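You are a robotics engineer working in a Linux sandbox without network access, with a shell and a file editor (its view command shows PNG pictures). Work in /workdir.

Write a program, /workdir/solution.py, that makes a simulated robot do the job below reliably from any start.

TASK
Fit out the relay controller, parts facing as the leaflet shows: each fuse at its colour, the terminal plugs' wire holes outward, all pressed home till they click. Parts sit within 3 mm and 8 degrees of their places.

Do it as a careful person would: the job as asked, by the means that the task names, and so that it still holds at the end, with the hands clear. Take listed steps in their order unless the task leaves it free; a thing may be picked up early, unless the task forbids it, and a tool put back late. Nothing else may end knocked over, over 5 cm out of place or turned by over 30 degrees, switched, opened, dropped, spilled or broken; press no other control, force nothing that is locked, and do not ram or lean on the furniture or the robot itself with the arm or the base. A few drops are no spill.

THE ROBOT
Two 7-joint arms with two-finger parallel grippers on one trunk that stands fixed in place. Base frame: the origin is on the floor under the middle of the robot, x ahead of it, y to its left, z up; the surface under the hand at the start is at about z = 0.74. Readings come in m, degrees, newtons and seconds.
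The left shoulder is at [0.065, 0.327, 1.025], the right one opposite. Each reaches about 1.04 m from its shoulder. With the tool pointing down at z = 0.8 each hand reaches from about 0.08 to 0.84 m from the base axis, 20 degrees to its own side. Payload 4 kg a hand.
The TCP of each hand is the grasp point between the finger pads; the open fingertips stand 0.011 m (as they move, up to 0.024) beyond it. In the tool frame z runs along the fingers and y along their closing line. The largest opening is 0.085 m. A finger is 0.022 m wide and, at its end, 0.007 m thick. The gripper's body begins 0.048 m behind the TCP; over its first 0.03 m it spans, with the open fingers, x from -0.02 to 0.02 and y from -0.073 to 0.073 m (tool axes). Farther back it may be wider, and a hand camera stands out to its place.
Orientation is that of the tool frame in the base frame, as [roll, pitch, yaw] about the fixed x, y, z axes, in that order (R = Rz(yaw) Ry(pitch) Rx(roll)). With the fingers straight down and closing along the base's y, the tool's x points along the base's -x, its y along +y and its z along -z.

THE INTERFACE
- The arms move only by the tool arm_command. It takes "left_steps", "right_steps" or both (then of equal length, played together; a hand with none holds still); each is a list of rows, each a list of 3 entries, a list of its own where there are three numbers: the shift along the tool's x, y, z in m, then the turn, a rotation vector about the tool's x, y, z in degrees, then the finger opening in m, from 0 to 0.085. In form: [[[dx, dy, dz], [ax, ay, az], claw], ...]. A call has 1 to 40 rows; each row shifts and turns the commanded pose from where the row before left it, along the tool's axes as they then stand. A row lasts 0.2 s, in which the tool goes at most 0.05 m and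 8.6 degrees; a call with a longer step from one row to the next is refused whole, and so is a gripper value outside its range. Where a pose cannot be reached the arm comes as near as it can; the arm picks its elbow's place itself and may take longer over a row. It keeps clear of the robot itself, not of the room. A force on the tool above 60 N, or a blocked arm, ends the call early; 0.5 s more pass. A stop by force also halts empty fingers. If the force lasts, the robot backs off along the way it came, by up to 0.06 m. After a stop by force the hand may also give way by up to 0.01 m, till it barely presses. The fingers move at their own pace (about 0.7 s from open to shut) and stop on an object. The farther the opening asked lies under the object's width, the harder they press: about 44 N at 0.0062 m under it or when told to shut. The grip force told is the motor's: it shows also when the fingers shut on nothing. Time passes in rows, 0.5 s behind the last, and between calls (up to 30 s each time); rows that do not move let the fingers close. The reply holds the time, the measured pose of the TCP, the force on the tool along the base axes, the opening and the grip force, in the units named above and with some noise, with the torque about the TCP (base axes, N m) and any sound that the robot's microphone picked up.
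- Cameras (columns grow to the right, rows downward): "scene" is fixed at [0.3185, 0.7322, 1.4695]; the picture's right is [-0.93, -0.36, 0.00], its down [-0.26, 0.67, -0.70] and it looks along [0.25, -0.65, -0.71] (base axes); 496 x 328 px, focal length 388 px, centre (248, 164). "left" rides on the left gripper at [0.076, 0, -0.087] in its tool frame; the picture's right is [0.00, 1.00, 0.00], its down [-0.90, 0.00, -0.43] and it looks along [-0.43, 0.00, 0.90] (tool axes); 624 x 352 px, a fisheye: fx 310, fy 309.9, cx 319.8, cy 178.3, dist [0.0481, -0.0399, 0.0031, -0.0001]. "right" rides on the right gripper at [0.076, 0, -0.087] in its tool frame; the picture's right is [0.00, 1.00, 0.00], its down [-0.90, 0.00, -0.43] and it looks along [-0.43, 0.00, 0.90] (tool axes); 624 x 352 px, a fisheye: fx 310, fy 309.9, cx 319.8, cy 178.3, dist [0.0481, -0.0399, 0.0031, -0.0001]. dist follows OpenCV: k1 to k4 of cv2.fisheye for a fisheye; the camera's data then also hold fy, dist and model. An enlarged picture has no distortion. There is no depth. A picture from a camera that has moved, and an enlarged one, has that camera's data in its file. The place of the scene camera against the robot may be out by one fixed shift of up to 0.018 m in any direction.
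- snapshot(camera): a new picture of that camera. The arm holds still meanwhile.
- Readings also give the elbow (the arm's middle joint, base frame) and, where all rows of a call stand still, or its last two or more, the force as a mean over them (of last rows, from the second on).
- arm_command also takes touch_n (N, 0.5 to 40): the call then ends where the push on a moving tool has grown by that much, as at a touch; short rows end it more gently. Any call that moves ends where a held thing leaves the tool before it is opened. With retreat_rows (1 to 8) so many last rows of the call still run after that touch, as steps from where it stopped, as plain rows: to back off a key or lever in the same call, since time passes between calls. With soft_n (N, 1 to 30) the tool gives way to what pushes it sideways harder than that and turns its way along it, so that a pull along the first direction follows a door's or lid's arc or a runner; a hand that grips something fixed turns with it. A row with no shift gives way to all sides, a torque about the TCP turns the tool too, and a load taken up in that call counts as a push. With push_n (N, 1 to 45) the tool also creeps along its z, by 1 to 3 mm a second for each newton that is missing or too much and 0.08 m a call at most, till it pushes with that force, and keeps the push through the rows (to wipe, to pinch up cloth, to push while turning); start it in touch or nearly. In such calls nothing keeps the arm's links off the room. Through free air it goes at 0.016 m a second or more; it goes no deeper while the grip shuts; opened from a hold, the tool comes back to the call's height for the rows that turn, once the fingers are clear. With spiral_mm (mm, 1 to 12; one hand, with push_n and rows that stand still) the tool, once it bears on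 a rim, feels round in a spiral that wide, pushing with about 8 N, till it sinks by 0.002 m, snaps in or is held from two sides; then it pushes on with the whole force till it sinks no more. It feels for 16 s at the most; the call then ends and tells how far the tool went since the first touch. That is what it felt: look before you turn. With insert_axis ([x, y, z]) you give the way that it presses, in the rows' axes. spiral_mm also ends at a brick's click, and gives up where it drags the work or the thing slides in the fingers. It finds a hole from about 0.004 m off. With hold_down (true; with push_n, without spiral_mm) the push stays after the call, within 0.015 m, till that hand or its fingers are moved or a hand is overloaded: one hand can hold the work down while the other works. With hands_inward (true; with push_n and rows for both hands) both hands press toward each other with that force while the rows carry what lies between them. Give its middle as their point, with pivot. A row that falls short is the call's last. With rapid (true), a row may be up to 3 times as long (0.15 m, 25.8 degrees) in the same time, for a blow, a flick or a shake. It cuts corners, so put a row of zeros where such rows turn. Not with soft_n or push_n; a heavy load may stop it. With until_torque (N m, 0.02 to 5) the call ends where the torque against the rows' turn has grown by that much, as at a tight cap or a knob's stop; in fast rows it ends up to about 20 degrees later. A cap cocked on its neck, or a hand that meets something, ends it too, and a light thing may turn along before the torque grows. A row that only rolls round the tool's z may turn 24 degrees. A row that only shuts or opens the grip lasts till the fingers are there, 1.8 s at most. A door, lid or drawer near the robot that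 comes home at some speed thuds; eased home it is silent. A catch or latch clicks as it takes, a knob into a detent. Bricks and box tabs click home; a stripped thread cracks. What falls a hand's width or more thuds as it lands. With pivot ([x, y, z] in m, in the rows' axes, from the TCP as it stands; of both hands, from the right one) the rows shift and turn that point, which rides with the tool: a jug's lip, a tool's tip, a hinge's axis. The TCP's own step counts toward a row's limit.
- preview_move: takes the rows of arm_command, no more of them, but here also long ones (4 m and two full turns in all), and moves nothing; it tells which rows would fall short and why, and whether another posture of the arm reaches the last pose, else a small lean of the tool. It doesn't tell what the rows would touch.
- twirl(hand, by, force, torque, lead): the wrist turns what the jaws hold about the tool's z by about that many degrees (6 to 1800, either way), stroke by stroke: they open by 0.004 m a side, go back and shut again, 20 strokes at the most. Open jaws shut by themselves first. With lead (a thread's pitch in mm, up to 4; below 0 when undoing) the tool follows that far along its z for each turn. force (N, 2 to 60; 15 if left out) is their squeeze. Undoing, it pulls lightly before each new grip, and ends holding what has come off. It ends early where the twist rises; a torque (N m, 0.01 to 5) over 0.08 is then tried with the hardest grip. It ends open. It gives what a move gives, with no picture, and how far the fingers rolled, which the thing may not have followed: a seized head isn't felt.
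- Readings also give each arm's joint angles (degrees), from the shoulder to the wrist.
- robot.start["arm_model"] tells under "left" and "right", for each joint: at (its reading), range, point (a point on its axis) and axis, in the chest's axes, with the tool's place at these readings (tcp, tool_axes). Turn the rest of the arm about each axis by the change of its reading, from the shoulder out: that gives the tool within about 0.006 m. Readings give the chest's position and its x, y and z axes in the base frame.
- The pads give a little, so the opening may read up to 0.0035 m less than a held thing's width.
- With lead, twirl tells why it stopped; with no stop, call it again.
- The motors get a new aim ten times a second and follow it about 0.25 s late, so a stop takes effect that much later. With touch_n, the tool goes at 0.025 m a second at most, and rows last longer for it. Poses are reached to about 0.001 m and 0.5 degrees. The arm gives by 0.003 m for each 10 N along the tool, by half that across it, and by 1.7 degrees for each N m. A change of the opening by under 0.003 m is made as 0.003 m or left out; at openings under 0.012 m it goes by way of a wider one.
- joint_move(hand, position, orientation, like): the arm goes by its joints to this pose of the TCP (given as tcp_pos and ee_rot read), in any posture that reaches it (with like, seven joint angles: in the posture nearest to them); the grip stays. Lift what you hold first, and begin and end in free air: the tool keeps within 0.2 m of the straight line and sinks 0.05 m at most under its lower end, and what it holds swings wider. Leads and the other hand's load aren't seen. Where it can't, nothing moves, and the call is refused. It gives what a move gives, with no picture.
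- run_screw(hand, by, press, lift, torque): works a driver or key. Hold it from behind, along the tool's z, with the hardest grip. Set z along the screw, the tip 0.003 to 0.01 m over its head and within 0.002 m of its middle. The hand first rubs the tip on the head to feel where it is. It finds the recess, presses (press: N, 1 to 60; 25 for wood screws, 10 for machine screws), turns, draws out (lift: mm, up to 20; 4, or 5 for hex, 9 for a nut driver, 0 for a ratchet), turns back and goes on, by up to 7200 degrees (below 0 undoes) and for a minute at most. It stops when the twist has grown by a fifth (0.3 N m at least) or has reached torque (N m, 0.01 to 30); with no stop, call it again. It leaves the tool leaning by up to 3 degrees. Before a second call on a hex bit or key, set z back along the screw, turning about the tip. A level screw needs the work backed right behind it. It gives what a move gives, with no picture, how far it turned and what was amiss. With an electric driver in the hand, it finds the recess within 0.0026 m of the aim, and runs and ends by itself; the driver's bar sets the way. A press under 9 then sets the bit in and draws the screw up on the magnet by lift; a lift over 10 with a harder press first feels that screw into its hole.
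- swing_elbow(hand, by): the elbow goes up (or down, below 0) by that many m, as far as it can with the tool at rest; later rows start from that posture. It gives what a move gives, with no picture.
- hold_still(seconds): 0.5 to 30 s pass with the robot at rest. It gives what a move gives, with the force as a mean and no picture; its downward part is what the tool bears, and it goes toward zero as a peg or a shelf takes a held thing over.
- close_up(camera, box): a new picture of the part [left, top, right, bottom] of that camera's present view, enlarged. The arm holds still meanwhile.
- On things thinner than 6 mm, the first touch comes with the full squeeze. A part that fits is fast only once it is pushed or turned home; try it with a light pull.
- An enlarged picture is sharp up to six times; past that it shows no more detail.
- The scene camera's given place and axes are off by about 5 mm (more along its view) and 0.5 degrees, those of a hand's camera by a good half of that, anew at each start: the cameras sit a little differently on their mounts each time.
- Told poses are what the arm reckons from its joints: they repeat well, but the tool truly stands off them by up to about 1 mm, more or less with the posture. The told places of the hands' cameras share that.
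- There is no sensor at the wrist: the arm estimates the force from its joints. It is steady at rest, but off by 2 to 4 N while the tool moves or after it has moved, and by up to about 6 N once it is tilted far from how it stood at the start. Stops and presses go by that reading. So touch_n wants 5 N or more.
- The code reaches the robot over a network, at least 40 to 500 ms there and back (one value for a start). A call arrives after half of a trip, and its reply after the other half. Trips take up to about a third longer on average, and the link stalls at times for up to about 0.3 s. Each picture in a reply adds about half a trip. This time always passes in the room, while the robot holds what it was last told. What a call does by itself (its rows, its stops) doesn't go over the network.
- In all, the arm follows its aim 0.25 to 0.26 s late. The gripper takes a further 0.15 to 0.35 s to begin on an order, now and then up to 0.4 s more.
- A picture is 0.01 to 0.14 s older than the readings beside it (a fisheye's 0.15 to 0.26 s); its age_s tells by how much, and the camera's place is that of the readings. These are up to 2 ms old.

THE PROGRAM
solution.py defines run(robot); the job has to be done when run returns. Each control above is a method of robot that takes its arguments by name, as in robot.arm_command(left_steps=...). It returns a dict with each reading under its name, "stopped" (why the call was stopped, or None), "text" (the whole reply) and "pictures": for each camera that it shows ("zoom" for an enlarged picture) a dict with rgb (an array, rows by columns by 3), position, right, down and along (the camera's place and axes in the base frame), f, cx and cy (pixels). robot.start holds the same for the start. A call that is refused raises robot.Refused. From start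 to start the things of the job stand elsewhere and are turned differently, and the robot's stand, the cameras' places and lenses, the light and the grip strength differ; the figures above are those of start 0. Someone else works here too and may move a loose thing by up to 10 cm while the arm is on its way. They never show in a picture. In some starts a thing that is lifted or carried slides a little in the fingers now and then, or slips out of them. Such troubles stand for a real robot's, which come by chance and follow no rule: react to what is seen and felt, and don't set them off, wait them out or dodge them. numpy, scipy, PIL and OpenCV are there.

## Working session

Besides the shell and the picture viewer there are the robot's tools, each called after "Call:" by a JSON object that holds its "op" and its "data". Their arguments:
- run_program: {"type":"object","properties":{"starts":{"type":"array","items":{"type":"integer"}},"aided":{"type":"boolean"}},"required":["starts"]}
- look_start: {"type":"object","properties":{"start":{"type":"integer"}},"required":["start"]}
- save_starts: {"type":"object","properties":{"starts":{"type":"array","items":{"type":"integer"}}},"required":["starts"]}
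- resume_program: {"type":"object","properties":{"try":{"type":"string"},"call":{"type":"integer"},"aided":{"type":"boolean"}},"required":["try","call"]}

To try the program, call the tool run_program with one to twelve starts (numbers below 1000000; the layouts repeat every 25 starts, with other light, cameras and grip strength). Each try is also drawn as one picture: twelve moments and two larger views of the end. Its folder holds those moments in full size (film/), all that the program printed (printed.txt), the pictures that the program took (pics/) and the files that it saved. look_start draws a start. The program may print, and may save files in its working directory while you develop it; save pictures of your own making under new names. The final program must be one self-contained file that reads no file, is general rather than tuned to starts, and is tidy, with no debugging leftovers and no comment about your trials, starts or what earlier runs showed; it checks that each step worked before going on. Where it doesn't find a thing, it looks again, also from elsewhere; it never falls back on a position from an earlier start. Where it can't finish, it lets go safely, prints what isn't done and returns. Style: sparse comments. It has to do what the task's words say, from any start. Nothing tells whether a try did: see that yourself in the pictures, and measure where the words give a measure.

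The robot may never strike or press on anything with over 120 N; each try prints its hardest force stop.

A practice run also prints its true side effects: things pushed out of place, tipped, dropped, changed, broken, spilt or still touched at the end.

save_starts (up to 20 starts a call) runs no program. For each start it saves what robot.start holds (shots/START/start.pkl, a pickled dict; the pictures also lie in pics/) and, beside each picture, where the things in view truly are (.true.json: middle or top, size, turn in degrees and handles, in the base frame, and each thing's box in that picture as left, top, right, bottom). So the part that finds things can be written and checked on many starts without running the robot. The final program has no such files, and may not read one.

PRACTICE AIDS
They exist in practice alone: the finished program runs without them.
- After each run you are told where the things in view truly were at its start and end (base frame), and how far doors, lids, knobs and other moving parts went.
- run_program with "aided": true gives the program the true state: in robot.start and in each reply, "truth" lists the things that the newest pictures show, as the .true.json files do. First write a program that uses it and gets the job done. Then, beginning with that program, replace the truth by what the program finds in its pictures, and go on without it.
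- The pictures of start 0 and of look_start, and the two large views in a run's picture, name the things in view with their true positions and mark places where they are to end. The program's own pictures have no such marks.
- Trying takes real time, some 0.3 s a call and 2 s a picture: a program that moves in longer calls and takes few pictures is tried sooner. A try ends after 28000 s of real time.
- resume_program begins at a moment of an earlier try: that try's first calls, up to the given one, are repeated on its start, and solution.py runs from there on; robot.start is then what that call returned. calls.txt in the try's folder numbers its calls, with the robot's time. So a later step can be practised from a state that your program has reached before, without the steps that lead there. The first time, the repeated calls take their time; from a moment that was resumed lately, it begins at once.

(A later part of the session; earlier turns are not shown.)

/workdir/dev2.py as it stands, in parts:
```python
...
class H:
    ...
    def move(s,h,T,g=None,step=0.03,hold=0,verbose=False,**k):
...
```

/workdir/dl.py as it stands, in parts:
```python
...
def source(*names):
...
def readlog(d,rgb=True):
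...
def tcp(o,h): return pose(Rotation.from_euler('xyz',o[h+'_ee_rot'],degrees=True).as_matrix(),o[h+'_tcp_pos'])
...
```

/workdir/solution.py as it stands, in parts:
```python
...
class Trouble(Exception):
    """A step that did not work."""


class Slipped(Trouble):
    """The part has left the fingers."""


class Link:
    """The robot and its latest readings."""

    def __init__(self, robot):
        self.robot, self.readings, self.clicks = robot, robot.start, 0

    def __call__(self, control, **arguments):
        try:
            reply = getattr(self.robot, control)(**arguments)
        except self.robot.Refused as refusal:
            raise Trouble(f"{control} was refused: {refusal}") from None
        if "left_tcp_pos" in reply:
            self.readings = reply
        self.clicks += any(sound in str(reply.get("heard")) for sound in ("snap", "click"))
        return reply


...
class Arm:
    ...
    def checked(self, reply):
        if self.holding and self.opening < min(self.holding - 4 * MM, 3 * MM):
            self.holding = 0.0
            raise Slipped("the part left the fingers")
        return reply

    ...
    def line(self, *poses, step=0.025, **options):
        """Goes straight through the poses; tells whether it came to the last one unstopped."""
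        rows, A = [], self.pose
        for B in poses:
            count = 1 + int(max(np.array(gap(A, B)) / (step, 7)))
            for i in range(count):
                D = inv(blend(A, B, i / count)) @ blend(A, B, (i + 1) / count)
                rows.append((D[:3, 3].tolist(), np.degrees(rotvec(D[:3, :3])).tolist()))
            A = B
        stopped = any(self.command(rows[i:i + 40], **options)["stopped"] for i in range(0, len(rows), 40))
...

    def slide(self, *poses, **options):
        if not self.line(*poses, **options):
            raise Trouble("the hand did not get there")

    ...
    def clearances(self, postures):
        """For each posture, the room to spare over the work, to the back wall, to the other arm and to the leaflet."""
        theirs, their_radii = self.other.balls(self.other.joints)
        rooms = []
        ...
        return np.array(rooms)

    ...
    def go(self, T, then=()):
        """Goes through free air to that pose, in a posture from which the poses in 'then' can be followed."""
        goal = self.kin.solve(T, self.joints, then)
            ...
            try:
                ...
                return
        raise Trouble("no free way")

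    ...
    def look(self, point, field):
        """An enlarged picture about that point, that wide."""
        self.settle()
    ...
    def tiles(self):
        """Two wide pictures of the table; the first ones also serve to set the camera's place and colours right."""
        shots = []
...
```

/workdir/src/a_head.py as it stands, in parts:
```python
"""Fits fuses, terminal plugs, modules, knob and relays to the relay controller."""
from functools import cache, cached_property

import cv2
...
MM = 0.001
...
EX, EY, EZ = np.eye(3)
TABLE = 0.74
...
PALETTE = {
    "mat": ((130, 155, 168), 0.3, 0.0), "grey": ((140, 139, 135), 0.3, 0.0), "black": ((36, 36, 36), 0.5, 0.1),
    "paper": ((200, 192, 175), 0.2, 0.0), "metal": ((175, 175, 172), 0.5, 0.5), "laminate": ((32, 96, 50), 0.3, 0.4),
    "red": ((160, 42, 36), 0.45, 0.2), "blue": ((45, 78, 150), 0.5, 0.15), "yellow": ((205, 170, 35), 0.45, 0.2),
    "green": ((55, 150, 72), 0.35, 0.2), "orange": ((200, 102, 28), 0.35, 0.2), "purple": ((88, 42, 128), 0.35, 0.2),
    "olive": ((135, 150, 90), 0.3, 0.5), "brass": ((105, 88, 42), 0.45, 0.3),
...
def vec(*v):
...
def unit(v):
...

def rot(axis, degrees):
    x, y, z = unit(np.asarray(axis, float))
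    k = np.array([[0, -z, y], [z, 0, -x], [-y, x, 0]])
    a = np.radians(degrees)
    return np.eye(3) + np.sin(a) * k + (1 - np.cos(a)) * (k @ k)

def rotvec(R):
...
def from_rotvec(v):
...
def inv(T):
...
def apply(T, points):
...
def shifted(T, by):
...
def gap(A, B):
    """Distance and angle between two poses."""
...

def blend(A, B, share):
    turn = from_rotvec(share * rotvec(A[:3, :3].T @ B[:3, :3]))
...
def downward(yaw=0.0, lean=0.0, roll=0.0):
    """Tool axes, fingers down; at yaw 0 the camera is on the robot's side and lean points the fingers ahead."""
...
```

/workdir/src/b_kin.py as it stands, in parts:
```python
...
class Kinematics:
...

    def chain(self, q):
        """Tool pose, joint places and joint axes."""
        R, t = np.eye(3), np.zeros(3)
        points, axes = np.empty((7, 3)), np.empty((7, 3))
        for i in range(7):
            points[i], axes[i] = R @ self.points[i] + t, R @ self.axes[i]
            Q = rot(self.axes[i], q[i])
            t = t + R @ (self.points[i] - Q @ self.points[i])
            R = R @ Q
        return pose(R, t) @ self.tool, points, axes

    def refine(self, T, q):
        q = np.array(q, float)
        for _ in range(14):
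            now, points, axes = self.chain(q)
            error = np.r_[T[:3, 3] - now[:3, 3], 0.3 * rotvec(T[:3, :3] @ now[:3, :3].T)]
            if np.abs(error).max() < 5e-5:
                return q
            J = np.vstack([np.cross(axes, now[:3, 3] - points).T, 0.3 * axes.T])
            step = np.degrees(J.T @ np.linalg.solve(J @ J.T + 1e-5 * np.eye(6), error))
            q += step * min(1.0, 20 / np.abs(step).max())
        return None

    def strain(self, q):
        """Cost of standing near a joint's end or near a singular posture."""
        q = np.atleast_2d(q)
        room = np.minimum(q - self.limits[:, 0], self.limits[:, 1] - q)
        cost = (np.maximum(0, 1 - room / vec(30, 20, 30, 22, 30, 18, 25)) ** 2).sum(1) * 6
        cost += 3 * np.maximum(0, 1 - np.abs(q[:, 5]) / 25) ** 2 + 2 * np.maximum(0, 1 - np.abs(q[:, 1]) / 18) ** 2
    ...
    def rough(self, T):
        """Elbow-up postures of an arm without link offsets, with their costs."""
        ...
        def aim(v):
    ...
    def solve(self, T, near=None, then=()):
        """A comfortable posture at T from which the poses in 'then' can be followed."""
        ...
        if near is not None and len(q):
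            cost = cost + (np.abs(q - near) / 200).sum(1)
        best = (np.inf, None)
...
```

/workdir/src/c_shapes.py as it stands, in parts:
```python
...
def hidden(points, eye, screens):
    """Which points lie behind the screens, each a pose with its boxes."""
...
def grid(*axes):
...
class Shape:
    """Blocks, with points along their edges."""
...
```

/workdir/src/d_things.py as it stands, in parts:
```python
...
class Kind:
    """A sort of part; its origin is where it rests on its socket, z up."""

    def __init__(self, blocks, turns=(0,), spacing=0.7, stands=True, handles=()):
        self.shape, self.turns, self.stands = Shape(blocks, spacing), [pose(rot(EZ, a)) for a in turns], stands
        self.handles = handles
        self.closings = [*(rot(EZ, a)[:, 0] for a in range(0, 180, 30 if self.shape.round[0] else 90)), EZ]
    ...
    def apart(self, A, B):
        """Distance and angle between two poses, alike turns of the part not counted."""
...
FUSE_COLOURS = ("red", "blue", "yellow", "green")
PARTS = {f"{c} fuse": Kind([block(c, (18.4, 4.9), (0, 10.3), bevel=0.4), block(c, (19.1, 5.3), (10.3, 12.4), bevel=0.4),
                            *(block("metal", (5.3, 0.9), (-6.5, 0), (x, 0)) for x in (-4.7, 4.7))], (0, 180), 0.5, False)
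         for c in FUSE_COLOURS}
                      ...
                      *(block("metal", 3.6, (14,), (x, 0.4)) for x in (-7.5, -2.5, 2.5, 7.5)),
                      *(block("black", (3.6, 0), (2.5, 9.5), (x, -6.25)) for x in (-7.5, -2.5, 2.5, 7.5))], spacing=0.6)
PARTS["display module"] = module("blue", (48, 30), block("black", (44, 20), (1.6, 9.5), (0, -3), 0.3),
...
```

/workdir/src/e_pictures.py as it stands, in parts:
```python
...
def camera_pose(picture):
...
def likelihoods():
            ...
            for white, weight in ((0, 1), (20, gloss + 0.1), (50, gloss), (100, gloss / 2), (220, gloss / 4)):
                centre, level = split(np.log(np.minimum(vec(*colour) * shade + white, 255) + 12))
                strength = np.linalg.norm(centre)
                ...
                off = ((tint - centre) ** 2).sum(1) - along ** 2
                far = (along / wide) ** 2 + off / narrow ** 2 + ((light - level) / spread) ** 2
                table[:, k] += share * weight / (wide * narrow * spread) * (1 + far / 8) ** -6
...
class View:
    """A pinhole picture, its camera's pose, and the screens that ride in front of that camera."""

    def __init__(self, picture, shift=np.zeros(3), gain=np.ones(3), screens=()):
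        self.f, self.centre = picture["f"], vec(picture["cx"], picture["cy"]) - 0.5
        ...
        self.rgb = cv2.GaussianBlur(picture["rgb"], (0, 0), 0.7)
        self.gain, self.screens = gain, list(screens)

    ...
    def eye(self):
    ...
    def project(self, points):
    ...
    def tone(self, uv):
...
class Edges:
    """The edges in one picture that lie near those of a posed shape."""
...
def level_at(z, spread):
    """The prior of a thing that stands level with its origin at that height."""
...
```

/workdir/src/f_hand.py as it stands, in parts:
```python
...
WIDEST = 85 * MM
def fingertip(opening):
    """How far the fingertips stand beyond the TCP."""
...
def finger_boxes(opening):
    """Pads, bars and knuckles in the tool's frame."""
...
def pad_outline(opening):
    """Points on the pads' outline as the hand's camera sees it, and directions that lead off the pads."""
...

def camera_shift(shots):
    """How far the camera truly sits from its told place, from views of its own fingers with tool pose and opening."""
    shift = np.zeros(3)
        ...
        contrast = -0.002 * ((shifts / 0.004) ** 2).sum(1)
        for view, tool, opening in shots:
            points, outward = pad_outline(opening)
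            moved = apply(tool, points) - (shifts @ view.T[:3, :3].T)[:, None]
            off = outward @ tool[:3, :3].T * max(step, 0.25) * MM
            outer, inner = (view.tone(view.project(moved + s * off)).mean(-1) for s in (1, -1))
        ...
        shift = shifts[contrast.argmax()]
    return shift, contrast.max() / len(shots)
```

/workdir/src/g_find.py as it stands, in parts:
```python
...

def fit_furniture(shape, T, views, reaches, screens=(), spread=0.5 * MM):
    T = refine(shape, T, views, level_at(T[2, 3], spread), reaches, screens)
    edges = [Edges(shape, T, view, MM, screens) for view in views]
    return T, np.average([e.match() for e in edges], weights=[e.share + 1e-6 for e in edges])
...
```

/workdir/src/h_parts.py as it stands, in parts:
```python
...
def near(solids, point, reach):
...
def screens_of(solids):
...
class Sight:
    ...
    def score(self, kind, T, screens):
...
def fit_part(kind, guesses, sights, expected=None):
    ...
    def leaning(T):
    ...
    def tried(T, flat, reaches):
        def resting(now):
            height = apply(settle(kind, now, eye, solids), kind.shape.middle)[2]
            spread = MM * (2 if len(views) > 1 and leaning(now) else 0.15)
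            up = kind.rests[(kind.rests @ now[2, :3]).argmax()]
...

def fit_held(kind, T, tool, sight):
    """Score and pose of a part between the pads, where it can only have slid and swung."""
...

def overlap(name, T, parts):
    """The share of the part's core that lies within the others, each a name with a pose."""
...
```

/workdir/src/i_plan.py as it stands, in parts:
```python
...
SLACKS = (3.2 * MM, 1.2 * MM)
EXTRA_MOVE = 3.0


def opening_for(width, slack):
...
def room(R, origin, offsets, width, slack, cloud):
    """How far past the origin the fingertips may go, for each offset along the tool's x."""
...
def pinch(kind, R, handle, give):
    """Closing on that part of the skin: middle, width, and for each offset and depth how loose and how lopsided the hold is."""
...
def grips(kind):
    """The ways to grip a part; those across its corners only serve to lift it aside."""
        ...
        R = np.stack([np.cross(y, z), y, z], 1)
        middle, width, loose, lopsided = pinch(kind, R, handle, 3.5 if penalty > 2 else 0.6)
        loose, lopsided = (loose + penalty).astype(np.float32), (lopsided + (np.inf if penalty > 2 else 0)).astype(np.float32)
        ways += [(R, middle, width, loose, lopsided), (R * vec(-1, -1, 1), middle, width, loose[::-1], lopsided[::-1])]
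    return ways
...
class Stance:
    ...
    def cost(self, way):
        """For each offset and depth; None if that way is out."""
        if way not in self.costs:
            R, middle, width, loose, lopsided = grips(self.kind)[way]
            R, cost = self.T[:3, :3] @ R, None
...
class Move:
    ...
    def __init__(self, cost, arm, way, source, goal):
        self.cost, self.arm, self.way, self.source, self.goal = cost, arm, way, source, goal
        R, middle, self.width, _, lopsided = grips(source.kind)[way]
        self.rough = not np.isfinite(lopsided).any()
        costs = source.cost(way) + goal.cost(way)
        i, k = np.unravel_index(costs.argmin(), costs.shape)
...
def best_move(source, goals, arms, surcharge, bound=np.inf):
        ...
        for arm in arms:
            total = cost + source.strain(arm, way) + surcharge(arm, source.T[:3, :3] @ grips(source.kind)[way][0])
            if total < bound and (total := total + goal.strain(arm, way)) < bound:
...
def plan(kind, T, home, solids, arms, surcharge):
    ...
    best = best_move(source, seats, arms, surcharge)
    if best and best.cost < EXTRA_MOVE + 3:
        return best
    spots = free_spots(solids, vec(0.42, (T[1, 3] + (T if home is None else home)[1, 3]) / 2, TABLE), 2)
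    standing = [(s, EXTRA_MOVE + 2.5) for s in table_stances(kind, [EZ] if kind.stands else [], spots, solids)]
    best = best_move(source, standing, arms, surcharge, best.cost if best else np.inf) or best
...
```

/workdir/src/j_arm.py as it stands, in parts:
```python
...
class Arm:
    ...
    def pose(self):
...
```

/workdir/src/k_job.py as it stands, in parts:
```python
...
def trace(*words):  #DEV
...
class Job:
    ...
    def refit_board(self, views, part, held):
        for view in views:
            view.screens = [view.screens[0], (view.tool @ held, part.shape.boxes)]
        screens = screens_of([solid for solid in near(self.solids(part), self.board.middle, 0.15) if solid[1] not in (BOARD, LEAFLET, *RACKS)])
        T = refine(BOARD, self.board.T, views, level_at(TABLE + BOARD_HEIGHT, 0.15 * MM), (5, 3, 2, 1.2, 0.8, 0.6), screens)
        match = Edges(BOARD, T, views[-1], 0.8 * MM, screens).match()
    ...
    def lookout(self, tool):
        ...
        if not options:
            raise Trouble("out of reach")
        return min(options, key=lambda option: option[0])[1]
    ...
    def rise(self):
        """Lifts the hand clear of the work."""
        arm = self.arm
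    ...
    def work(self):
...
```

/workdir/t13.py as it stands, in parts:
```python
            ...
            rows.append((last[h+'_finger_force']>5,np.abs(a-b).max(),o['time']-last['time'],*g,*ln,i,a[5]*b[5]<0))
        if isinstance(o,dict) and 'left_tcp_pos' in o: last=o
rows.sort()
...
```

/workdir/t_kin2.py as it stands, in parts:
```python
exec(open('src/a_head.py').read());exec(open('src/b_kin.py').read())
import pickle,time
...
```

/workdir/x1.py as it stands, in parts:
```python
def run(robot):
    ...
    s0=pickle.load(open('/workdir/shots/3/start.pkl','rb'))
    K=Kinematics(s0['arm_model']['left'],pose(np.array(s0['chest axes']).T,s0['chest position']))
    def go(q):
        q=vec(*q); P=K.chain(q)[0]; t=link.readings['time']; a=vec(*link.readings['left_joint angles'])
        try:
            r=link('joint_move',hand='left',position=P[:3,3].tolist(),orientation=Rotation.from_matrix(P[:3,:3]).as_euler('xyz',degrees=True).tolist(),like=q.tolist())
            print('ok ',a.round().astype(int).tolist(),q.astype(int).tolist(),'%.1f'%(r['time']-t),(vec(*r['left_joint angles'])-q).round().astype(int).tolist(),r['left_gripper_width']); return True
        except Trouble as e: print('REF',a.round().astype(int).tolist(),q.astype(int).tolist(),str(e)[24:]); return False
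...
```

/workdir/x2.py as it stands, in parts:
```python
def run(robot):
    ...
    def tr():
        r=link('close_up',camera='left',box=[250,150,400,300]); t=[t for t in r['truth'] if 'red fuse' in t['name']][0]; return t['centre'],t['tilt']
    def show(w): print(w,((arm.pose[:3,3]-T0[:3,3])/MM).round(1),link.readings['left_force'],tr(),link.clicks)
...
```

View /workdir/v/pl.png

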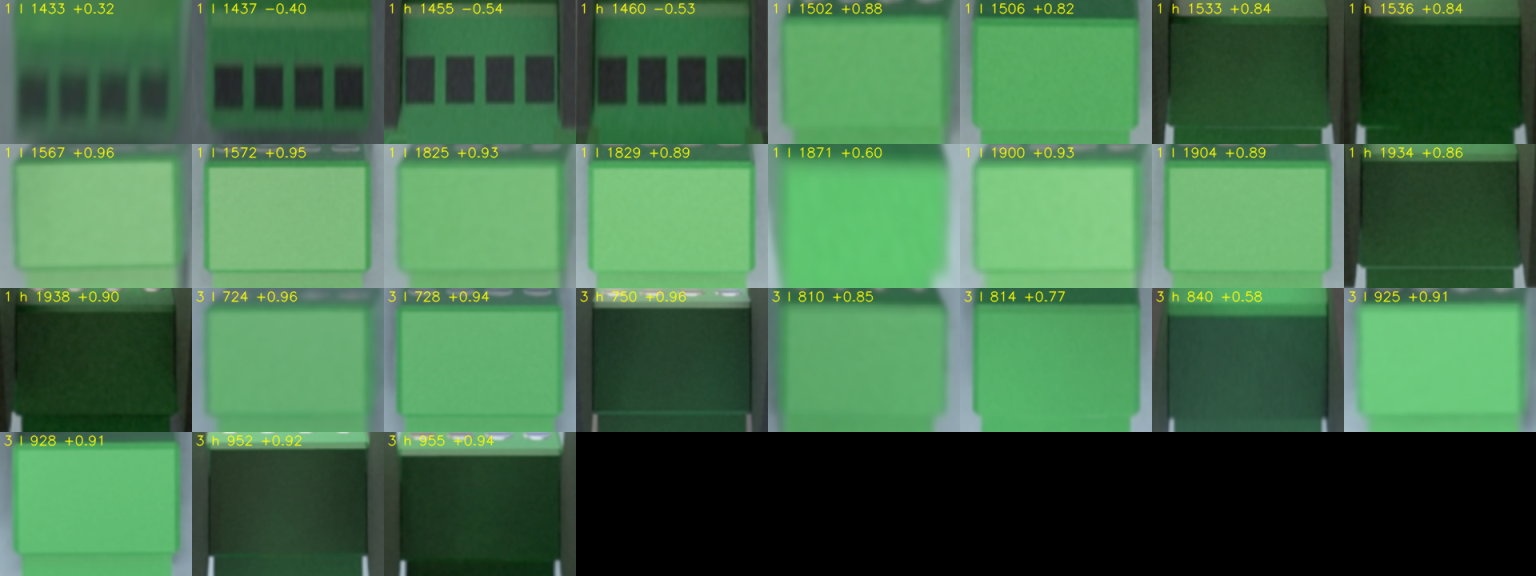

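```bash
cd /workdir && cat > t16.py <<'EOF'
exec(open('/workdir/dl.py').read())
E=[];S=[]
for run in ('013_start1','013_start3'):
    L=readlog('runs/'+run,False); aim={}; prev={}
    for i,(n,k,o) in enumerate(L):
        if not isinstance(o,dict): continue
        if n=='joint_move':
            h=k['hand']; aim[h]=pose(Rotation.from_euler('xyz',k['orientation'],degrees=True).as_matrix(),k['position']); kind='J'
        elif n=='arm_command':
            h='left' if 'left_steps' in k else 'right'; kind='L'
            if aim.get(h) is None: continue
            A=aim[h].copy()
            for d,r,c in k[h+'_steps']: aim[h]=aim[h]@pose(from_rotvec(np.radians(r)),d)
            if gap(A,aim[h])[0]<1e-6: kind='0'
        elif n=='hold_still' and aim.get(h) is not None: kind='H'
        else: continue
        if o['stopped']: aim[h]=None; continue
        e=(tcp(o,h)[:3,3]-aim[h][:3,3])/MM; er=np.degrees(rotvec(tcp(o,h)[:3,:3]@aim[h][:3,:3].T))
        if run[-1]=='3' and 100<o['time']<260: print(i,kind,h[0],e.round(1),er.round(1),(aim[h][:3,3]-A[:3,3]).round(3)*1000 if kind=='L' else '')
        E.append((kind,e,prev.get(h,e))); prev[h]=e
for kk in 'JL0H':
    e=np.array([x[1] for x in E if x[0]==kk]); p=np.array([x[2] for x in E if x[0]==kk]); print(kk,len(e),e.mean(0),e.std(0),'diff',(e-p).std(0))
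EOF
python3 t16.py
```

```text
57 L l [-0.4 -0.2 -0.7] [-0.3  0.  -0.1] [ 1. -0.  1.]
58 L l [-0.1 -0.2  0.6] [ 0.1 -0.2 -0. ] [  0.   0. -69.]
59 0 l [-0.1 -0.2  0.6] [ 0.1 -0.2 -0. ] 
60 L l [ 0.2 -0.4  0.7] [ 0.1 -0.3 -0. ] [ 0.  0. 14.]
61 L l [-0.1  0.1 -0.1] [-0.   0.1  0. ] [-0.  0. 80.]
62 J l [-0.1 -0.7  0.5] [-0.1 -0.2 -0.1] 
63 H l [-0.1 -0.3  0.3] [-0.1 -0.2 -0.1] 
65 H l [ 0.  -0.3  0.3] [-0.1 -0.2 -0.1] 
67 L l [-0.3  0.2 -0.2] [-0.1 -0.  -0.2] [ -3.  -2. -61.]
68 H l [-0.4  0.3  0.2] [-0.1  0.1 -0.2] 
70 L l [-0.2 -0.1 -0. ] [ 0.   0.3 -0.2] [ 1.  0. -8.]
78 J l [-0.1 -0.2  0.5] [ 0.2  0.1 -0. ] 
79 J l [-0.6  0.2 -0.4] [ 0.2  0.3 -0.2] 
80 H l [-0.5  0.1 -0.3] [ 0.2  0.3 -0.3] 
82 L l [-0.   0.4 -0.2] [ 0.   0.1 -0.1] [ 14.  37. -65.]
83 H l [-0.2  0.5  0. ] [0.1 0.1 0. ] 
85 0 l [-0.2  0.5 -0.1] [ 0.   0.1 -0. ] 
86 L l [-0.4 -0.3 -0.4] [-0.1 -0.1  0.2] [-1. -0. -0.]
87 L l [-0.2  0.4 -0.1] [ 0.1  0.1 -0.1] [ 29. -10. -56.]
88 0 l [-0.3  0.7  0.1] [0.1 0.1 0. ] 
89 L l [-0.5  0.6  0.3] [0.1 0.1 0. ] [-0.  0. 14.]
90 L l [-0.7  0.1 -0.5] [ 0.1 -0.1  0. ] [ 0. -1. 80.]
91 J l [0.2 0.5 0.5] [ 0.1  0.  -0.1] 
92 J l [-0.4 -0.3  0. ] [ 0.2  0.2 -0.2] 
93 H l [-0.4 -0.1 -0.2] [ 0.2  0.2 -0.1] 
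95 H l [-0.4 -0.1 -0.1] [ 0.2  0.2 -0.1] 
97 L l [-0.4 -0.4 -0. ] [-0.  -0.  -0.2] [  1.  -0. -60.]
98 H l [-0.4 -0.2  0.4] [-0.   0.1 -0.2] 
100 L l [-0.1 -0.   0.3] [-0.1 -0.2  0.2] [ -0.   0. -10.]
110 J l [ 0.   0.3 -0.6] [ 0.  -0.1  0.1] 
111 H l [-0.1  0.2 -0.5] [ 0.  -0.1  0.1] 
113 L l [-0.1 -0.1 -0.2] [ 0.2 -0.1 -0. ] [-20.  35. -65.]
114 H l [-0.  -0.   0.1] [ 0.1 -0.2 -0. ] 
116 0 l [-0. -0.  0.] [ 0.1 -0.2 -0. ] 
117 L l [-0.4 -0.5 -0.1] [ 0.1  0.  -0.1] [-0. -0. -1.]
118 L l [ 0.3  0.  -0.2] [ 0.1  0.2 -0.2] [ -0.   0. -70.]
119 0 l [ 0.2 -0.2 -0.2] [0.1 0.2 0.3] 
120 L l [-0.1 -0.2  0. ] [0.  0.2 0.3] [-0.  0. 14.]
121 L l [-0.1 -0.2  0.3] [-0.1  0.1  0.1] [-0. -0. 81.]
122 J l [-0.8  0.  -0.1] [-0.2  0.3 -0.2] 
123 H l [-0.5 -0.1 -0.2] [-0.2  0.3 -0.2] 
125 L l [-0.4 -0.  -0.2] [-0.2 -0.   0.1] [ -1.  -1. -44.]
131 J l [0.2 0.1 0.4] [-0.1 -0.2  0. ] 
132 J l [-0.2 -0.1  0.3] [-0.2  0.3 -0.1] 
133 J l [ 0.3  0.2 -0. ] [ 0.4 -0.  -0.1] 
134 H l [0.2 0.2 0.4] [ 0.3  0.  -0. ] 
136 L l [-0.1  0.1 -0.2] [-0.1 -0.2  0.2] [-20.  35. -66.]
137 H l [-0.2  0.  -0.2] [-0.2 -0.1  0.1] 
139 0 l [-0.2  0.1 -0.2] [-0.2 -0.1  0.1] 
140 L l [-0.1  0.4 -0.1] [ 0.1 -0.3 -0.1] [-0.  1.  1.]
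141 L l [-0.5  0.2 -0.6] [-0.  -0.1 -0.1] [ 32.  18. -45.]
142 0 l [ 0.2  0.2 -0.3] [-0.  -0.1 -0.1] 
143 L l [-0.2 -0.1 -0.2] [-0.1  0.  -0.1] [ 0. -0. 14.]
144 L l [ 0.2  0.3 -0.6] [-0.2  0.4 -0. ] [ 0.  0. 81.]
145 J l [-0.3  0.1  0.1] [ 0.  -0.1  0.1] 
J 424 [ 0.01  0.   -0.01] [0.29 0.29 0.37] diff [0.42 0.42 0.48]
L 339 [-0.09 -0.02  0.05] [0.4  0.4  0.93] diff [0.46 0.44 1.21]
0 116 [-0.1  -0.02  0.05] [0.33 0.36 0.36] diff [0.2  0.17 0.23]
H 409 [-0.01 -0.    0.04] [0.25 0.24 0.3 ] diff [0.2  0.2  0.34]
```

```bash
cd /workdir && cp -r src src_v1 && python3 - <<'EOF'
import re
def sub(f,a,b,n=1):
    s=open(f).read(); assert s.count(a)>=1,(f,a); open(f,'w').write(s.replace(a,b) if n==0 else s.replace(a,b,n))
sub('src/a_head.py','from functools import cache, cached_property\n','from collections import namedtuple\nfrom contextlib import suppress\nfrom functools import cache, cached_property\n')
sub('src/a_head.py','''def rot(axis, degrees):
    x, y, z = unit(np.asarray(axis, float))
    k = np.array([[0, -z, y], [z, 0, -x], [-y, x, 0]])
    a = np.radians(degrees)
''','''def level(v):
    return unit(v * (EX + EY))


def rot(axis, degrees):
    x, y, z = unit(np.asarray(axis, float))
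    k = np.array([[0, -z, y], [z, 0, -x], [-y, x, 0]])
    a = np.radians(degrees)[..., None, None]
''')
sub('src/a_head.py','''def blend(A, B, share):''','''def close(A, B, distance, degrees):
    return bool(np.less(gap(A, B), (distance, degrees)).all())


def blend(A, B, share):''')
sub('src/e_pictures.py','centre, level = split','centre, bright = split')
sub('src/e_pictures.py','(light - level)','(light - bright)')
s=open('src/b_kin.py').read()
a=s.index('    def chain'); b=s.index('    def strain')
s=s[:a]+'''    def chain(self, q):
        """Tool pose, joint places and joint axes, for one posture or many."""
        R, t = np.eye(3), np.zeros(3)
        points, axes = np.empty((2, *q.shape, 3))
        for i in range(7):
            points[..., i, :], axes[..., i, :] = R @ self.points[i] + t, R @ self.axes[i]
            R = R @ rot(self.axes[i], q[..., i])
            t = points[..., i, :] - R @ self.points[i]
        T = np.zeros((*q.shape[:-1], 4, 4))
        T[..., :3, :3], T[..., :3, 3], T[..., 3, 3] = R, t, 1
        return T @ self.tool, points, axes

    def jacobian(self, q):
        T, points, axes = self.chain(q)
        return T, np.concatenate([np.cross(axes, T[..., None, :3, 3] - points), 0.3 * axes], -1).swapaxes(-1, -2)

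    def refine(self, T, q):
        q = np.array(q, float)
        for _ in range(14):
            now, J = self.jacobian(q)
            error = np.r_[T[:3, 3] - now[:3, 3], 0.3 * rotvec(T[:3, :3] @ now[:3, :3].T)]
            if np.abs(error).max() < 5e-5:
                return q
            step = np.degrees(J.T @ np.linalg.solve(J @ J.T + 1e-5 * np.eye(6), error))
            q += step * min(1.0, 20 / np.abs(step).max())
        return None

'''+s[b:]
s=s.replace("cost = cost + (np.abs(q - near) / 200).sum(1)","cost = cost + (np.abs(q - near) / 200).sum(1) + 1.5 * (q[:, 5] * near[5] < 0)")
open('src/b_kin.py','w').write(s)
sub('src/d_things.py','(19.1, 5.3)','(19.1, 5.8)')
sub('src/d_things.py','(3.6, 0), (2.5, 9.5)','(3.6, 0), (2.6, 8.2)')
sub('src/g_find.py','''def fit_furniture(shape, T, views, reaches, screens=(), spread=0.5 * MM):
    T = refine(shape, T, views, level_at(T[2, 3], spread), reaches, screens)
    edges = [Edges(shape, T, view, MM, screens) for view in views]''','''def fit_furniture(shape, T, views, reaches):
    T = refine(shape, T, views, level_at(T[2, 3], 0.02 * MM), reaches)
    edges = [Edges(shape, T, view, MM) for view in views]''')
sub('src/h_parts.py',"spread = MM * (2 if len(views) > 1 and leaning(now) else 0.15)","spread = MM * (1 if len(views) > 1 and not flat and leaning(now) else 0.05)")
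EOF
grep -n "joint_move" -A0 runs/013_start3/calls.txt | head -2; python3 - <<'EOF'
exec(open('/workdir/dl.py').read())
import collections
C=collections.Counter()
for run in ('013_start1','013_start3'):
    for n,k,o in readlog('runs/'+run,False):
        if not isinstance(o,dict): C[o[:330]]+=1
for k,v in C.most_common(4): print(v,k)
EOF
```

```text
1:1 5.2 s joint_move
2:2 21.0 s joint_move
40 it found no way there; nothing moved
```

```bash
cd /workdir && cat > src/j_arm.py <<'EOF'


# ---------------------------------------------------------------- the arms

class Trouble(Exception):
    """A step that did not work."""


class Refusal(Trouble):
    """The robot would not make a move."""


class Slipped(Trouble):
    """The part has left the fingers."""


class BoardMoved(Trouble):
    """The board is not where it was seen."""


class Link:
    """The robot and its latest readings."""

    def __init__(self, robot):
        self.robot, self.readings, self.clicks = robot, robot.start, 0

    def __call__(self, control, **arguments):
        try:
            reply = getattr(self.robot, control)(**arguments)
        except self.robot.Refused as refusal:
            trace("REFUSED", control, refusal)  #DEV
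            raise Refusal(f"{control} was refused: {refusal}") from None
        if "left_tcp_pos" in reply:
            self.readings = reply
        self.clicks += any(sound in str(reply.get("heard")) for sound in ("snap", "click"))
        if reply.get("heard"): trace("  heard", reply["heard"])  #DEV
        return reply


# Place in the tool's frame and radius of the balls that enclose the hand.
HAND_BALLS = MM * np.array([(0, 0, 25, 28), (0, 32, 0, 28), (0, -32, 0, 28), (0, 45, -55, 40), (0, -45, -55, 40),
                            (70, 0, -107, 52), (0, 0, -120, 55), (0, 0, -185, 55), (0, 0, -250, 55)])
BALL_RADII = np.r_[HAND_BALLS[:, 3], np.full(6, 0.055)]
# For each newton of a straight push down the arm gives way upward and, by a share of that, away from its shoulder.
GIVE, SLANT = 0.57 * MM, 0.4


class Arm:
    def __init__(self, link, side):
        self.link, self.side = link, side
        start, picture = link.readings, link.readings["pictures"][side]
        self.kin = Kinematics(start["arm_model"][side], pose(np.array(start["chest axes"]).T, start["chest position"]))
        self.mount = inv(self.pose) @ camera_pose(picture)
        self.matrix = np.array([[picture["f"], 0, picture["cx"]], [0, picture["fy"], picture["cy"]], [0, 0, 1]])
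        self.distortion, self.frame = vec(*picture["dist"]), vec(*picture["rgb"].shape[1::-1])
        self.shift, self.gain = None, np.ones(3)
        self.aim, self.bearing, self.claw, self.held = self.pose, False, WIDEST, None
        self.rest = pose(downward(), (0.3, 0.47 * self.kin.side, 1.02))
        self.other, self.leaflet = None, None
        self.dice = np.random.default_rng(0)

    @property
    def pose(self):
        turn, position = (self.link.readings[self.side + key] for key in ("_ee_rot", "_tcp_pos"))
        return pose(Rotation.from_euler("xyz", turn, degrees=True).as_matrix(), position)

    @property
    def joints(self):
        return vec(*self.link.readings[self.side + "_joint angles"])

    @property
    def opening(self):
        return self.link.readings[self.side + "_gripper_width"]

    def strain(self, T):
        return 0.4 * max(self.kin.cost(T), self.kin.cost(shifted(T, 0.09 * EZ)))

    def call(self, control, **arguments):
        """Tells whether the call was stopped."""
        stopped = self.link(control, **arguments).get("stopped")
        if self.held is not None and self.opening < 2 * MM:
            self.held, self.bearing = None, False
            raise Slipped("the part left the fingers")
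        return bool(stopped)

    def play(self, rows, **options):
        return self.call("arm_command", **{self.side + "_steps": [[*row, self.claw] for row in rows]}, **options)

    def grip(self, opening):
        self.claw, self.held = float(min(opening, WIDEST)), None
        self.play([([0, 0, 0], [0, 0, 0])])

    def line(self, *poses, step=0.025, **options):
        """Goes straight through the poses; tells whether it came to the last one unstopped."""
        rows, A = [], self.aim if self.bearing or close(self.aim, self.pose, 1.4 * MM, 1) else self.pose
        for B in poses:
            count = 1 + int(max(np.array(gap(A, B)) / (step, 7)))
            for i in range(count):
                D = inv(blend(A, B, i / count)) @ blend(A, B, (i + 1) / count)
                rows.append((D[:3, 3].tolist(), np.degrees(rotvec(D[:3, :3])).tolist()))
            A = B
        stopped = any(self.play(rows[i:i + 40], **options) for i in range(0, len(rows), 40))
        self.aim, self.bearing = self.pose if stopped else A, False
        return not stopped and close(self.pose, A, 4 * MM, 3)

    def slide(self, *poses, **options):
        if not self.line(*poses, **options):
            raise Trouble("the hand did not get there")

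    def feel(self, T, force, near_enough, step=4 * MM):
        """Goes to the pose or till it touches; a touch far from the pose is tried again, as the reading is rough."""
        if not self.line(T, step=step, touch_n=force) and gap(self.pose, T)[0] > near_enough:
            self.line(T, step=step, touch_n=force + 3)
        return gap(self.pose, T)[0] < near_enough

    def bear(self, force, touch):
        """Bears straight down with about that force where it touched; tells how far it has sunk since the touch."""
        way = (self.pose[2, 3] - touch[2, 3]) * EZ + force * GIVE * (SLANT * level(self.kin.shoulder - touch[:3, 3]) - EZ)
        self.line(shifted(touch, way), shifted(touch, way), step=2.5 * MM)
        self.bearing = True
        trace("   bear", force, (self.pose[:3, 3] - touch[:3, 3]) / MM, vec(*self.link.readings[self.side + "_force"]))  #DEV
        return touch[2, 3] - self.pose[2, 3]

    def relax(self):
        if self.bearing:
            self.line(self.pose, step=5 * MM)

    def balls(self, q):
        T, points, _ = self.kin.chain(q)
        hand = HAND_BALLS[:, :3] @ T[:, :3, :3].swapaxes(1, 2) + T[:, None, :3, 3]
        fore = np.linspace(points[:, 5], points[:, 3], 5, axis=1)
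        return np.hstack([hand, fore, (points[:, 3:4] + points[:, 1:2]) / 2])

    def clearances(self, postures):
        """For each posture, the room to spare over the work, to the back wall, to the other arm and to the leaflet."""
        centres, theirs = self.balls(postures), self.other.balls(self.other.joints[None])[0]
        to_other = (np.linalg.norm(centres[:, :, None] - theirs, axis=3) - BALL_RADII).min(2) - 0.025
        to_leaflet = self.leaflet.query(centres, distance_upper_bound=0.1)[0] - 0.012 if self.leaflet else to_other
        return (np.stack([centres[..., 2] - TABLE - 0.055, 1.02 - centres[..., 0], to_other, to_leaflet], 1) - BALL_RADII).min(2)

    def passable(self, stops):
        """Whether the joints can go from posture to posture on a tame path that is clear of the room."""
        legs = [np.linspace(a, b, 2 + int(np.abs(a - b).max() / 4)) for a, b in zip(stops, stops[1:])]
        for leg in legs:
            T, J = self.kin.jacobian(leg)
            path = T[:, :3, 3] - T[0, :3, 3]
            along = np.clip(path @ unit(path[-1]), 0, np.linalg.norm(path[-1]))
            if np.linalg.norm(path - np.outer(along, unit(path[-1])), axis=1).max() > 0.18:
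                return False
            if path[:, 2].min() < min(path[-1, 2], 0) - 0.04:
                return False
            mobility = np.linalg.svd(J, compute_uv=False)[:, -1]
            if self.held is not None and mobility.min() < min(0.04, 0.95 * mobility[[0, -1]].min()):
                return False
        rooms = self.clearances(np.vstack(legs))
        return (rooms.min(0) > np.minimum(rooms[[0, -1]].min(0), 0) - 4 * MM).all()

    def routes(self, start, goal):
        """Lists of postures between start and goal, the plainest first."""
        def moved(q, up, back):
            T = self.kin.chain(q)[0]
            return self.kin.refine(shifted(T, up * EZ + back * level(self.kin.shoulder - T[:3, 3])), q)
        yield []
        for up, back in ((0.07, 0.03), (0.14, 0.08), (0.1, 0.18), (0.25, 0.15)):
            yield [moved((start + goal) / 2, up, back)]
            yield [moved(start, up, back), moved(goal, up, back)]
            yield [moved(q, up, back) for q in np.linspace(start, goal, 4)]
        ends = moved(start, 0.1, 0.06), moved(goal, 0.1, 0.06)
        for count, spread in ((1, 12), (2, 12), (1, 25), (2, 25), (3, 20)):
            for _ in range(50):
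                vias = np.linspace(start, goal, count + 2)[1:-1] + self.dice.normal(0, spread, 7) * vec(1, 1, 1, 1, 2, 1, 1)
                if np.isfinite(self.kin.strain(vias)).all():
                    yield list(vias)
                    yield [ends[0], *vias, ends[1]]

    def go(self, T, then=()):
        """Goes through free air to that pose, in a posture from which the poses in 'then' can be followed."""
        goal = self.kin.solve(T, self.joints, then)
        if goal is None:
            raise Trouble("out of reach")
        refusals = 0
        for vias in self.routes(self.joints, goal):
            if any(q is None for q in vias) or not self.passable([self.joints, *vias, goal]):
                continue
            if vias: trace("  vias", len(vias))  #DEV
            try:
                stopped = any(self.jump(T if q is goal else self.kin.chain(q)[0], q) for q in (*vias, goal))
            except Refusal:
                refusals += 1
                if refusals < 12:
                    continue
                raise
            if stopped or not close(self.pose, T, 5 * MM, 3):
                raise Trouble("the arm was held up")
            return
        raise Trouble("no free way")

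    def jump(self, T, posture):
        angles = Rotation.from_matrix(T[:3, :3]).as_euler("xyz", degrees=True)
        self.aim = T
        return self.call("joint_move", hand=self.side, position=T[:3, 3].tolist(), orientation=angles.tolist(),
                         like=posture.tolist())

    def rise(self):
        """Lifts the hand clear of the work."""
        if (lack := TABLE + 0.125 - self.pose[2, 3]) > 0.01:
            self.line(shifted(self.pose, lack * EZ))

    def park(self):
        if gap(self.pose, self.rest)[0] > 0.02:
            self.rise()
            self.go(self.rest)

    def open_wide(self):
        if self.claw != WIDEST:
            self.grip(WIDEST)

    def close_up(self, box, wait=True):
        if wait:
            self.call("hold_still", seconds=0.5)
        picture = self.link("close_up", camera=self.side, box=[int(b) for b in box])["pictures"]["zoom"]
        shift = np.zeros(3) if self.shift is None else self.shift
        return View(picture, shift, self.gain, camera_pose(picture) @ inv(self.mount), self.opening)

    def look(self, point, field):
        """An enlarged picture about that point, that wide."""
        p = apply(inv(self.pose @ self.mount), point)
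        uv = cv2.fisheye.projectPoints(p.reshape(1, 1, 3), np.zeros(3), np.zeros(3), self.matrix, self.distortion)[0].ravel()
        half = int(np.clip(field / 2 / np.linalg.norm(p) * self.matrix[0, 0], 52, (self.frame[1] - 2) / 2))
        uv = np.clip(uv, half, self.frame - 1 - half)
        return self.close_up([*(uv - half), *(uv + half)])

    def tiles(self):
        """Two wide pictures of the table; the first ones also serve to set the camera's place and colours right."""
        shots = []
        for opening in (0.04, WIDEST) if self.shift is None else ():
            self.grip(opening)
            shots.append(self.close_up([150, 130, 490, 351]))
        if shots:
            shift, contrast = camera_shift(shots)
            trace("camera", self.side, shift / MM, contrast)  #DEV
            self.shift = shift if contrast > 0.25 else None
        views = [self.close_up([120, 0, 350, 230], not shots), self.close_up([290, 0, 520, 230], False)]
        if shots:
            gain = PALETTE["mat"][0] / np.median(np.vstack([view.rgb[200::4, ::4].reshape(-1, 3) for view in views]), 0)
            self.gain[:] = gain / gain.mean()
        return views
EOF
python3 - <<'EOF'
def sub(f,a,b,n=1):
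    s=open(f).read(); assert s.count(a)>=1,(f,a); open(f,'w').write(s.replace(a,b) if n==0 else s.replace(a,b,n))
import os; os.chdir('/workdir')
sub('src/e_pictures.py','''    """A pinhole picture, its camera's pose, and the screens that ride in front of that camera."""

    def __init__(self, picture, shift=np.zeros(3), gain=np.ones(3), screens=()):''','''    """An enlarged picture of a hand's camera, with the fingers as screens in front of it."""

    def __init__(self, picture, shift, gain, tool, opening):''')
sub('src/e_pictures.py',"self.gain, self.screens = gain, list(screens)","self.gain, self.tool, self.opening = gain, tool, opening\n        self.screens = [(tool, finger_boxes(opening))]")
sub('src/f_hand.py','''def camera_shift(shots):
    """How far the camera truly sits from its told place, from views of its own fingers with tool pose and opening."""''','''def camera_shift(views):
    """How far the camera truly sits from its told place, from views of its own fingers; and how clear that is."""''')
sub('src/f_hand.py','''        for view, tool, opening in shots:
            points, outward = pad_outline(opening)
            moved = apply(tool, points) - (shifts @ view.T[:3, :3].T)[:, None]
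            off = outward @ tool[:3, :3].T * max(step, 0.25) * MM''','''        for view in views:
            points, outward = pad_outline(view.opening)
            moved = apply(view.tool, points) - (shifts @ view.T[:3, :3].T)[:, None]
            off = outward @ view.tool[:3, :3].T * max(step, 0.25) * MM''')
sub('src/f_hand.py','len(shots)','len(views)')
s=open('src/h_parts.py').read()
a=s.index('def fit_held'); b=s.index('def overlap')
s=s[:a]+'''def fit_held(kind, held, sight, screens=()):
    """Score and pose in the tool's frame of a part between the pads, where it can only have slid and swung."""
    tool = sight.view.tool
    T, axis, anchor = tool @ held, held[1, :3], apply(inv(held), fingertip(0.02) * EZ)

    def tried(P, reaches, slide, swing):
        def misfits(Q):
            slid = (apply(Q, anchor) - apply(T, anchor)) @ tool[:3, :3]
            tipped = (Q[:3, :3] @ axis) @ tool[:3, [0, 2]]
            return np.r_[slid / vec(slide, 0.1, slide) / MM, tipped / 0.002, rotvec(Q[:3, :3].T @ T[:3, :3]) / swing]
        P = refine(kind.shape, P, [sight.view], lambda _: misfits, reaches, screens)
        distance, turn = kind.apart(P, T)
        return sight.score(kind, P, list(screens)) - 12 * distance - 0.006 * turn - 0.1 * (swing > 0.01), P
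    best = tried(T, (2, 1.2, 0.8, 0.5), 0.12, 0.001)
    first = best  #DEV
    if best[0] < 1.3 or kind.apart(best[1], T)[0] > MM:
        pivot = pose(tool[:3, :3], apply(T, anchor))
        starts = (pivot @ pose(rot(EY, swing), MM * vec(x, 0, z)) @ inv(pivot) @ T
                  for swing in (-16, 0, 16) for x in (-4, 0, 4) for z in (-3, 0, 3, 6))
        other = max((tried(P, (2.5, 1.5), 0.5, 1) for P in starts), key=lambda t: t[0])[1]
        straight = pose(T[:3, :3], apply(other, kind.shape.middle) - T[:3, :3] @ kind.shape.middle)
        best = max(best, tried(other, (1.2, 0.8, 0.5), 0.5, 1), tried(straight, (1.5, 1, 0.7, 0.5), 0.5, 0.001),
                   key=lambda t: t[0])
    if best is not first: trace("  (stiff fit", first[0], *kind.apart(first[1], T) * vec(1000, 1), ")")  #DEV
    return best[0], inv(tool) @ best[1]


def plug_facing(T, sights):
    """A plug's pose, turned round if the long side that shows best has holes where it should be blank, or the reverse."""
    x, middle = np.arange(-9.75, 10, 0.5), PARTS["plug"].shape.middle
    for sight in sights:
        squareness = unit(apply(inv(T), sight.view.eye) - middle)[1]
        band = apply(T, grid(x, [6.25 * np.sign(squareness)], [4, 5.5, 7]).reshape(-1, 3) * MM)
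        screens = sight.view.screens + screens_of(near(sight.solids, band[0], 0.05))
        if abs(squareness) > 0.25 and hidden(band, sight.view.eye, screens).mean() < 0.3:
            green = sight.view.tone(sight.view.project(band))[:, 1].reshape(-1, 3).mean(1)
            stripes = abs((np.gradient(green)[3:-3] * np.hanning(34) * np.exp(0.4j * np.pi * x[3:-3])).mean())
            trace("  stripes", stripes * 100, squareness)  #DEV
            return T if (stripes > 0.012) == (squareness < 0) else T @ pose(rot(EZ, 180))
    return T


'''+s[b:]
open('src/h_parts.py','w').write(s)

sub('src/d_things.py','''    def __init__(self, blocks, turns=(0,), spacing=0.7, stands=True, handles=()):
        self.shape, self.turns, self.stands = Shape(blocks, spacing), [pose(rot(EZ, a)) for a in turns], stands
        self.handles = handles''','''    def __init__(self, blocks, turns=(0,), spacing=0.7, slim=False, keyed=False, handles=()):
        self.shape, self.turns = Shape(blocks, spacing), [pose(rot(EZ, a)) for a in turns]
        self.slim, self.keyed, self.handles = slim, keyed, handles''')
sub('src/d_things.py','''"""A sort of part; its origin is where it rests on its socket, z up."""''','''"""A sort of part; its origin is where it rests on its socket, z up.

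    A slim one does not stand by itself and is held firmly only by its faces; a keyed one tells its way round by a long side.
    """''')
sub('src/d_things.py',"(0, 180), 0.5, False)","(0, 180), 0.5, slim=True)")
sub('src/d_things.py',"spacing=0.6)","spacing=0.6, keyed=True)")

sub('src/i_plan.py','EXTRA_MOVE = 3.0\n','EXTRA_MOVE = 3.0\nWay = namedtuple("Way", "R middle width loose lopsided rough weak")\n')
sub('src/i_plan.py','''        middle, width, loose, lopsided = pinch(kind, R, handle, 3.5 if penalty > 2 else 0.6)
        loose, lopsided = (loose + penalty).astype(np.float32), (lopsided + (np.inf if penalty > 2 else 0)).astype(np.float32)
        ways += [(R, middle, width, loose, lopsided), (R * vec(-1, -1, 1), middle, width, loose[::-1], lopsided[::-1])]''','''        rough, by_ends = penalty > 2, abs(y[0]) > 0.9
        middle, width, loose, lopsided = pinch(kind, R, handle, 3.5 if rough else 0.65)
        weak = kind.slim and by_ends
        lopsided += np.inf if rough or kind.keyed and not by_ends else 1.5 * weak
        loose, lopsided = (loose + penalty).astype(np.float32), lopsided.astype(np.float32)
        ways += [Way(R, middle, width, loose, lopsided, rough, weak),
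                 Way(R * vec(-1, -1, 1), middle, width, loose[::-1], lopsided[::-1], rough, weak)]''')
sub('src/i_plan.py',"R, middle, width, loose, lopsided = grips(self.kind)[way]","R, middle, width, loose, lopsided, *_ = grips(self.kind)[way]")
sub('src/i_plan.py','''        R, middle, self.width, _, lopsided = grips(source.kind)[way]
        self.rough = not np.isfinite(lopsided).any()
''','''        R, middle, self.width, *_, self.rough, self.weak = grips(source.kind)[way]
''')
sub('src/i_plan.py',"grips(source.kind)[way][0])","grips(source.kind)[way].R)")
sub('src/i_plan.py',"[EZ] if kind.stands else []","[] if kind.slim else [EZ]")
sub('src/i_plan.py',"    if best and best.cost < EXTRA_MOVE + 3:","    if best and best.cost < EXTRA_MOVE + 3 + 1.5 * best.weak:")
EOF
```

```text
(no output)
```

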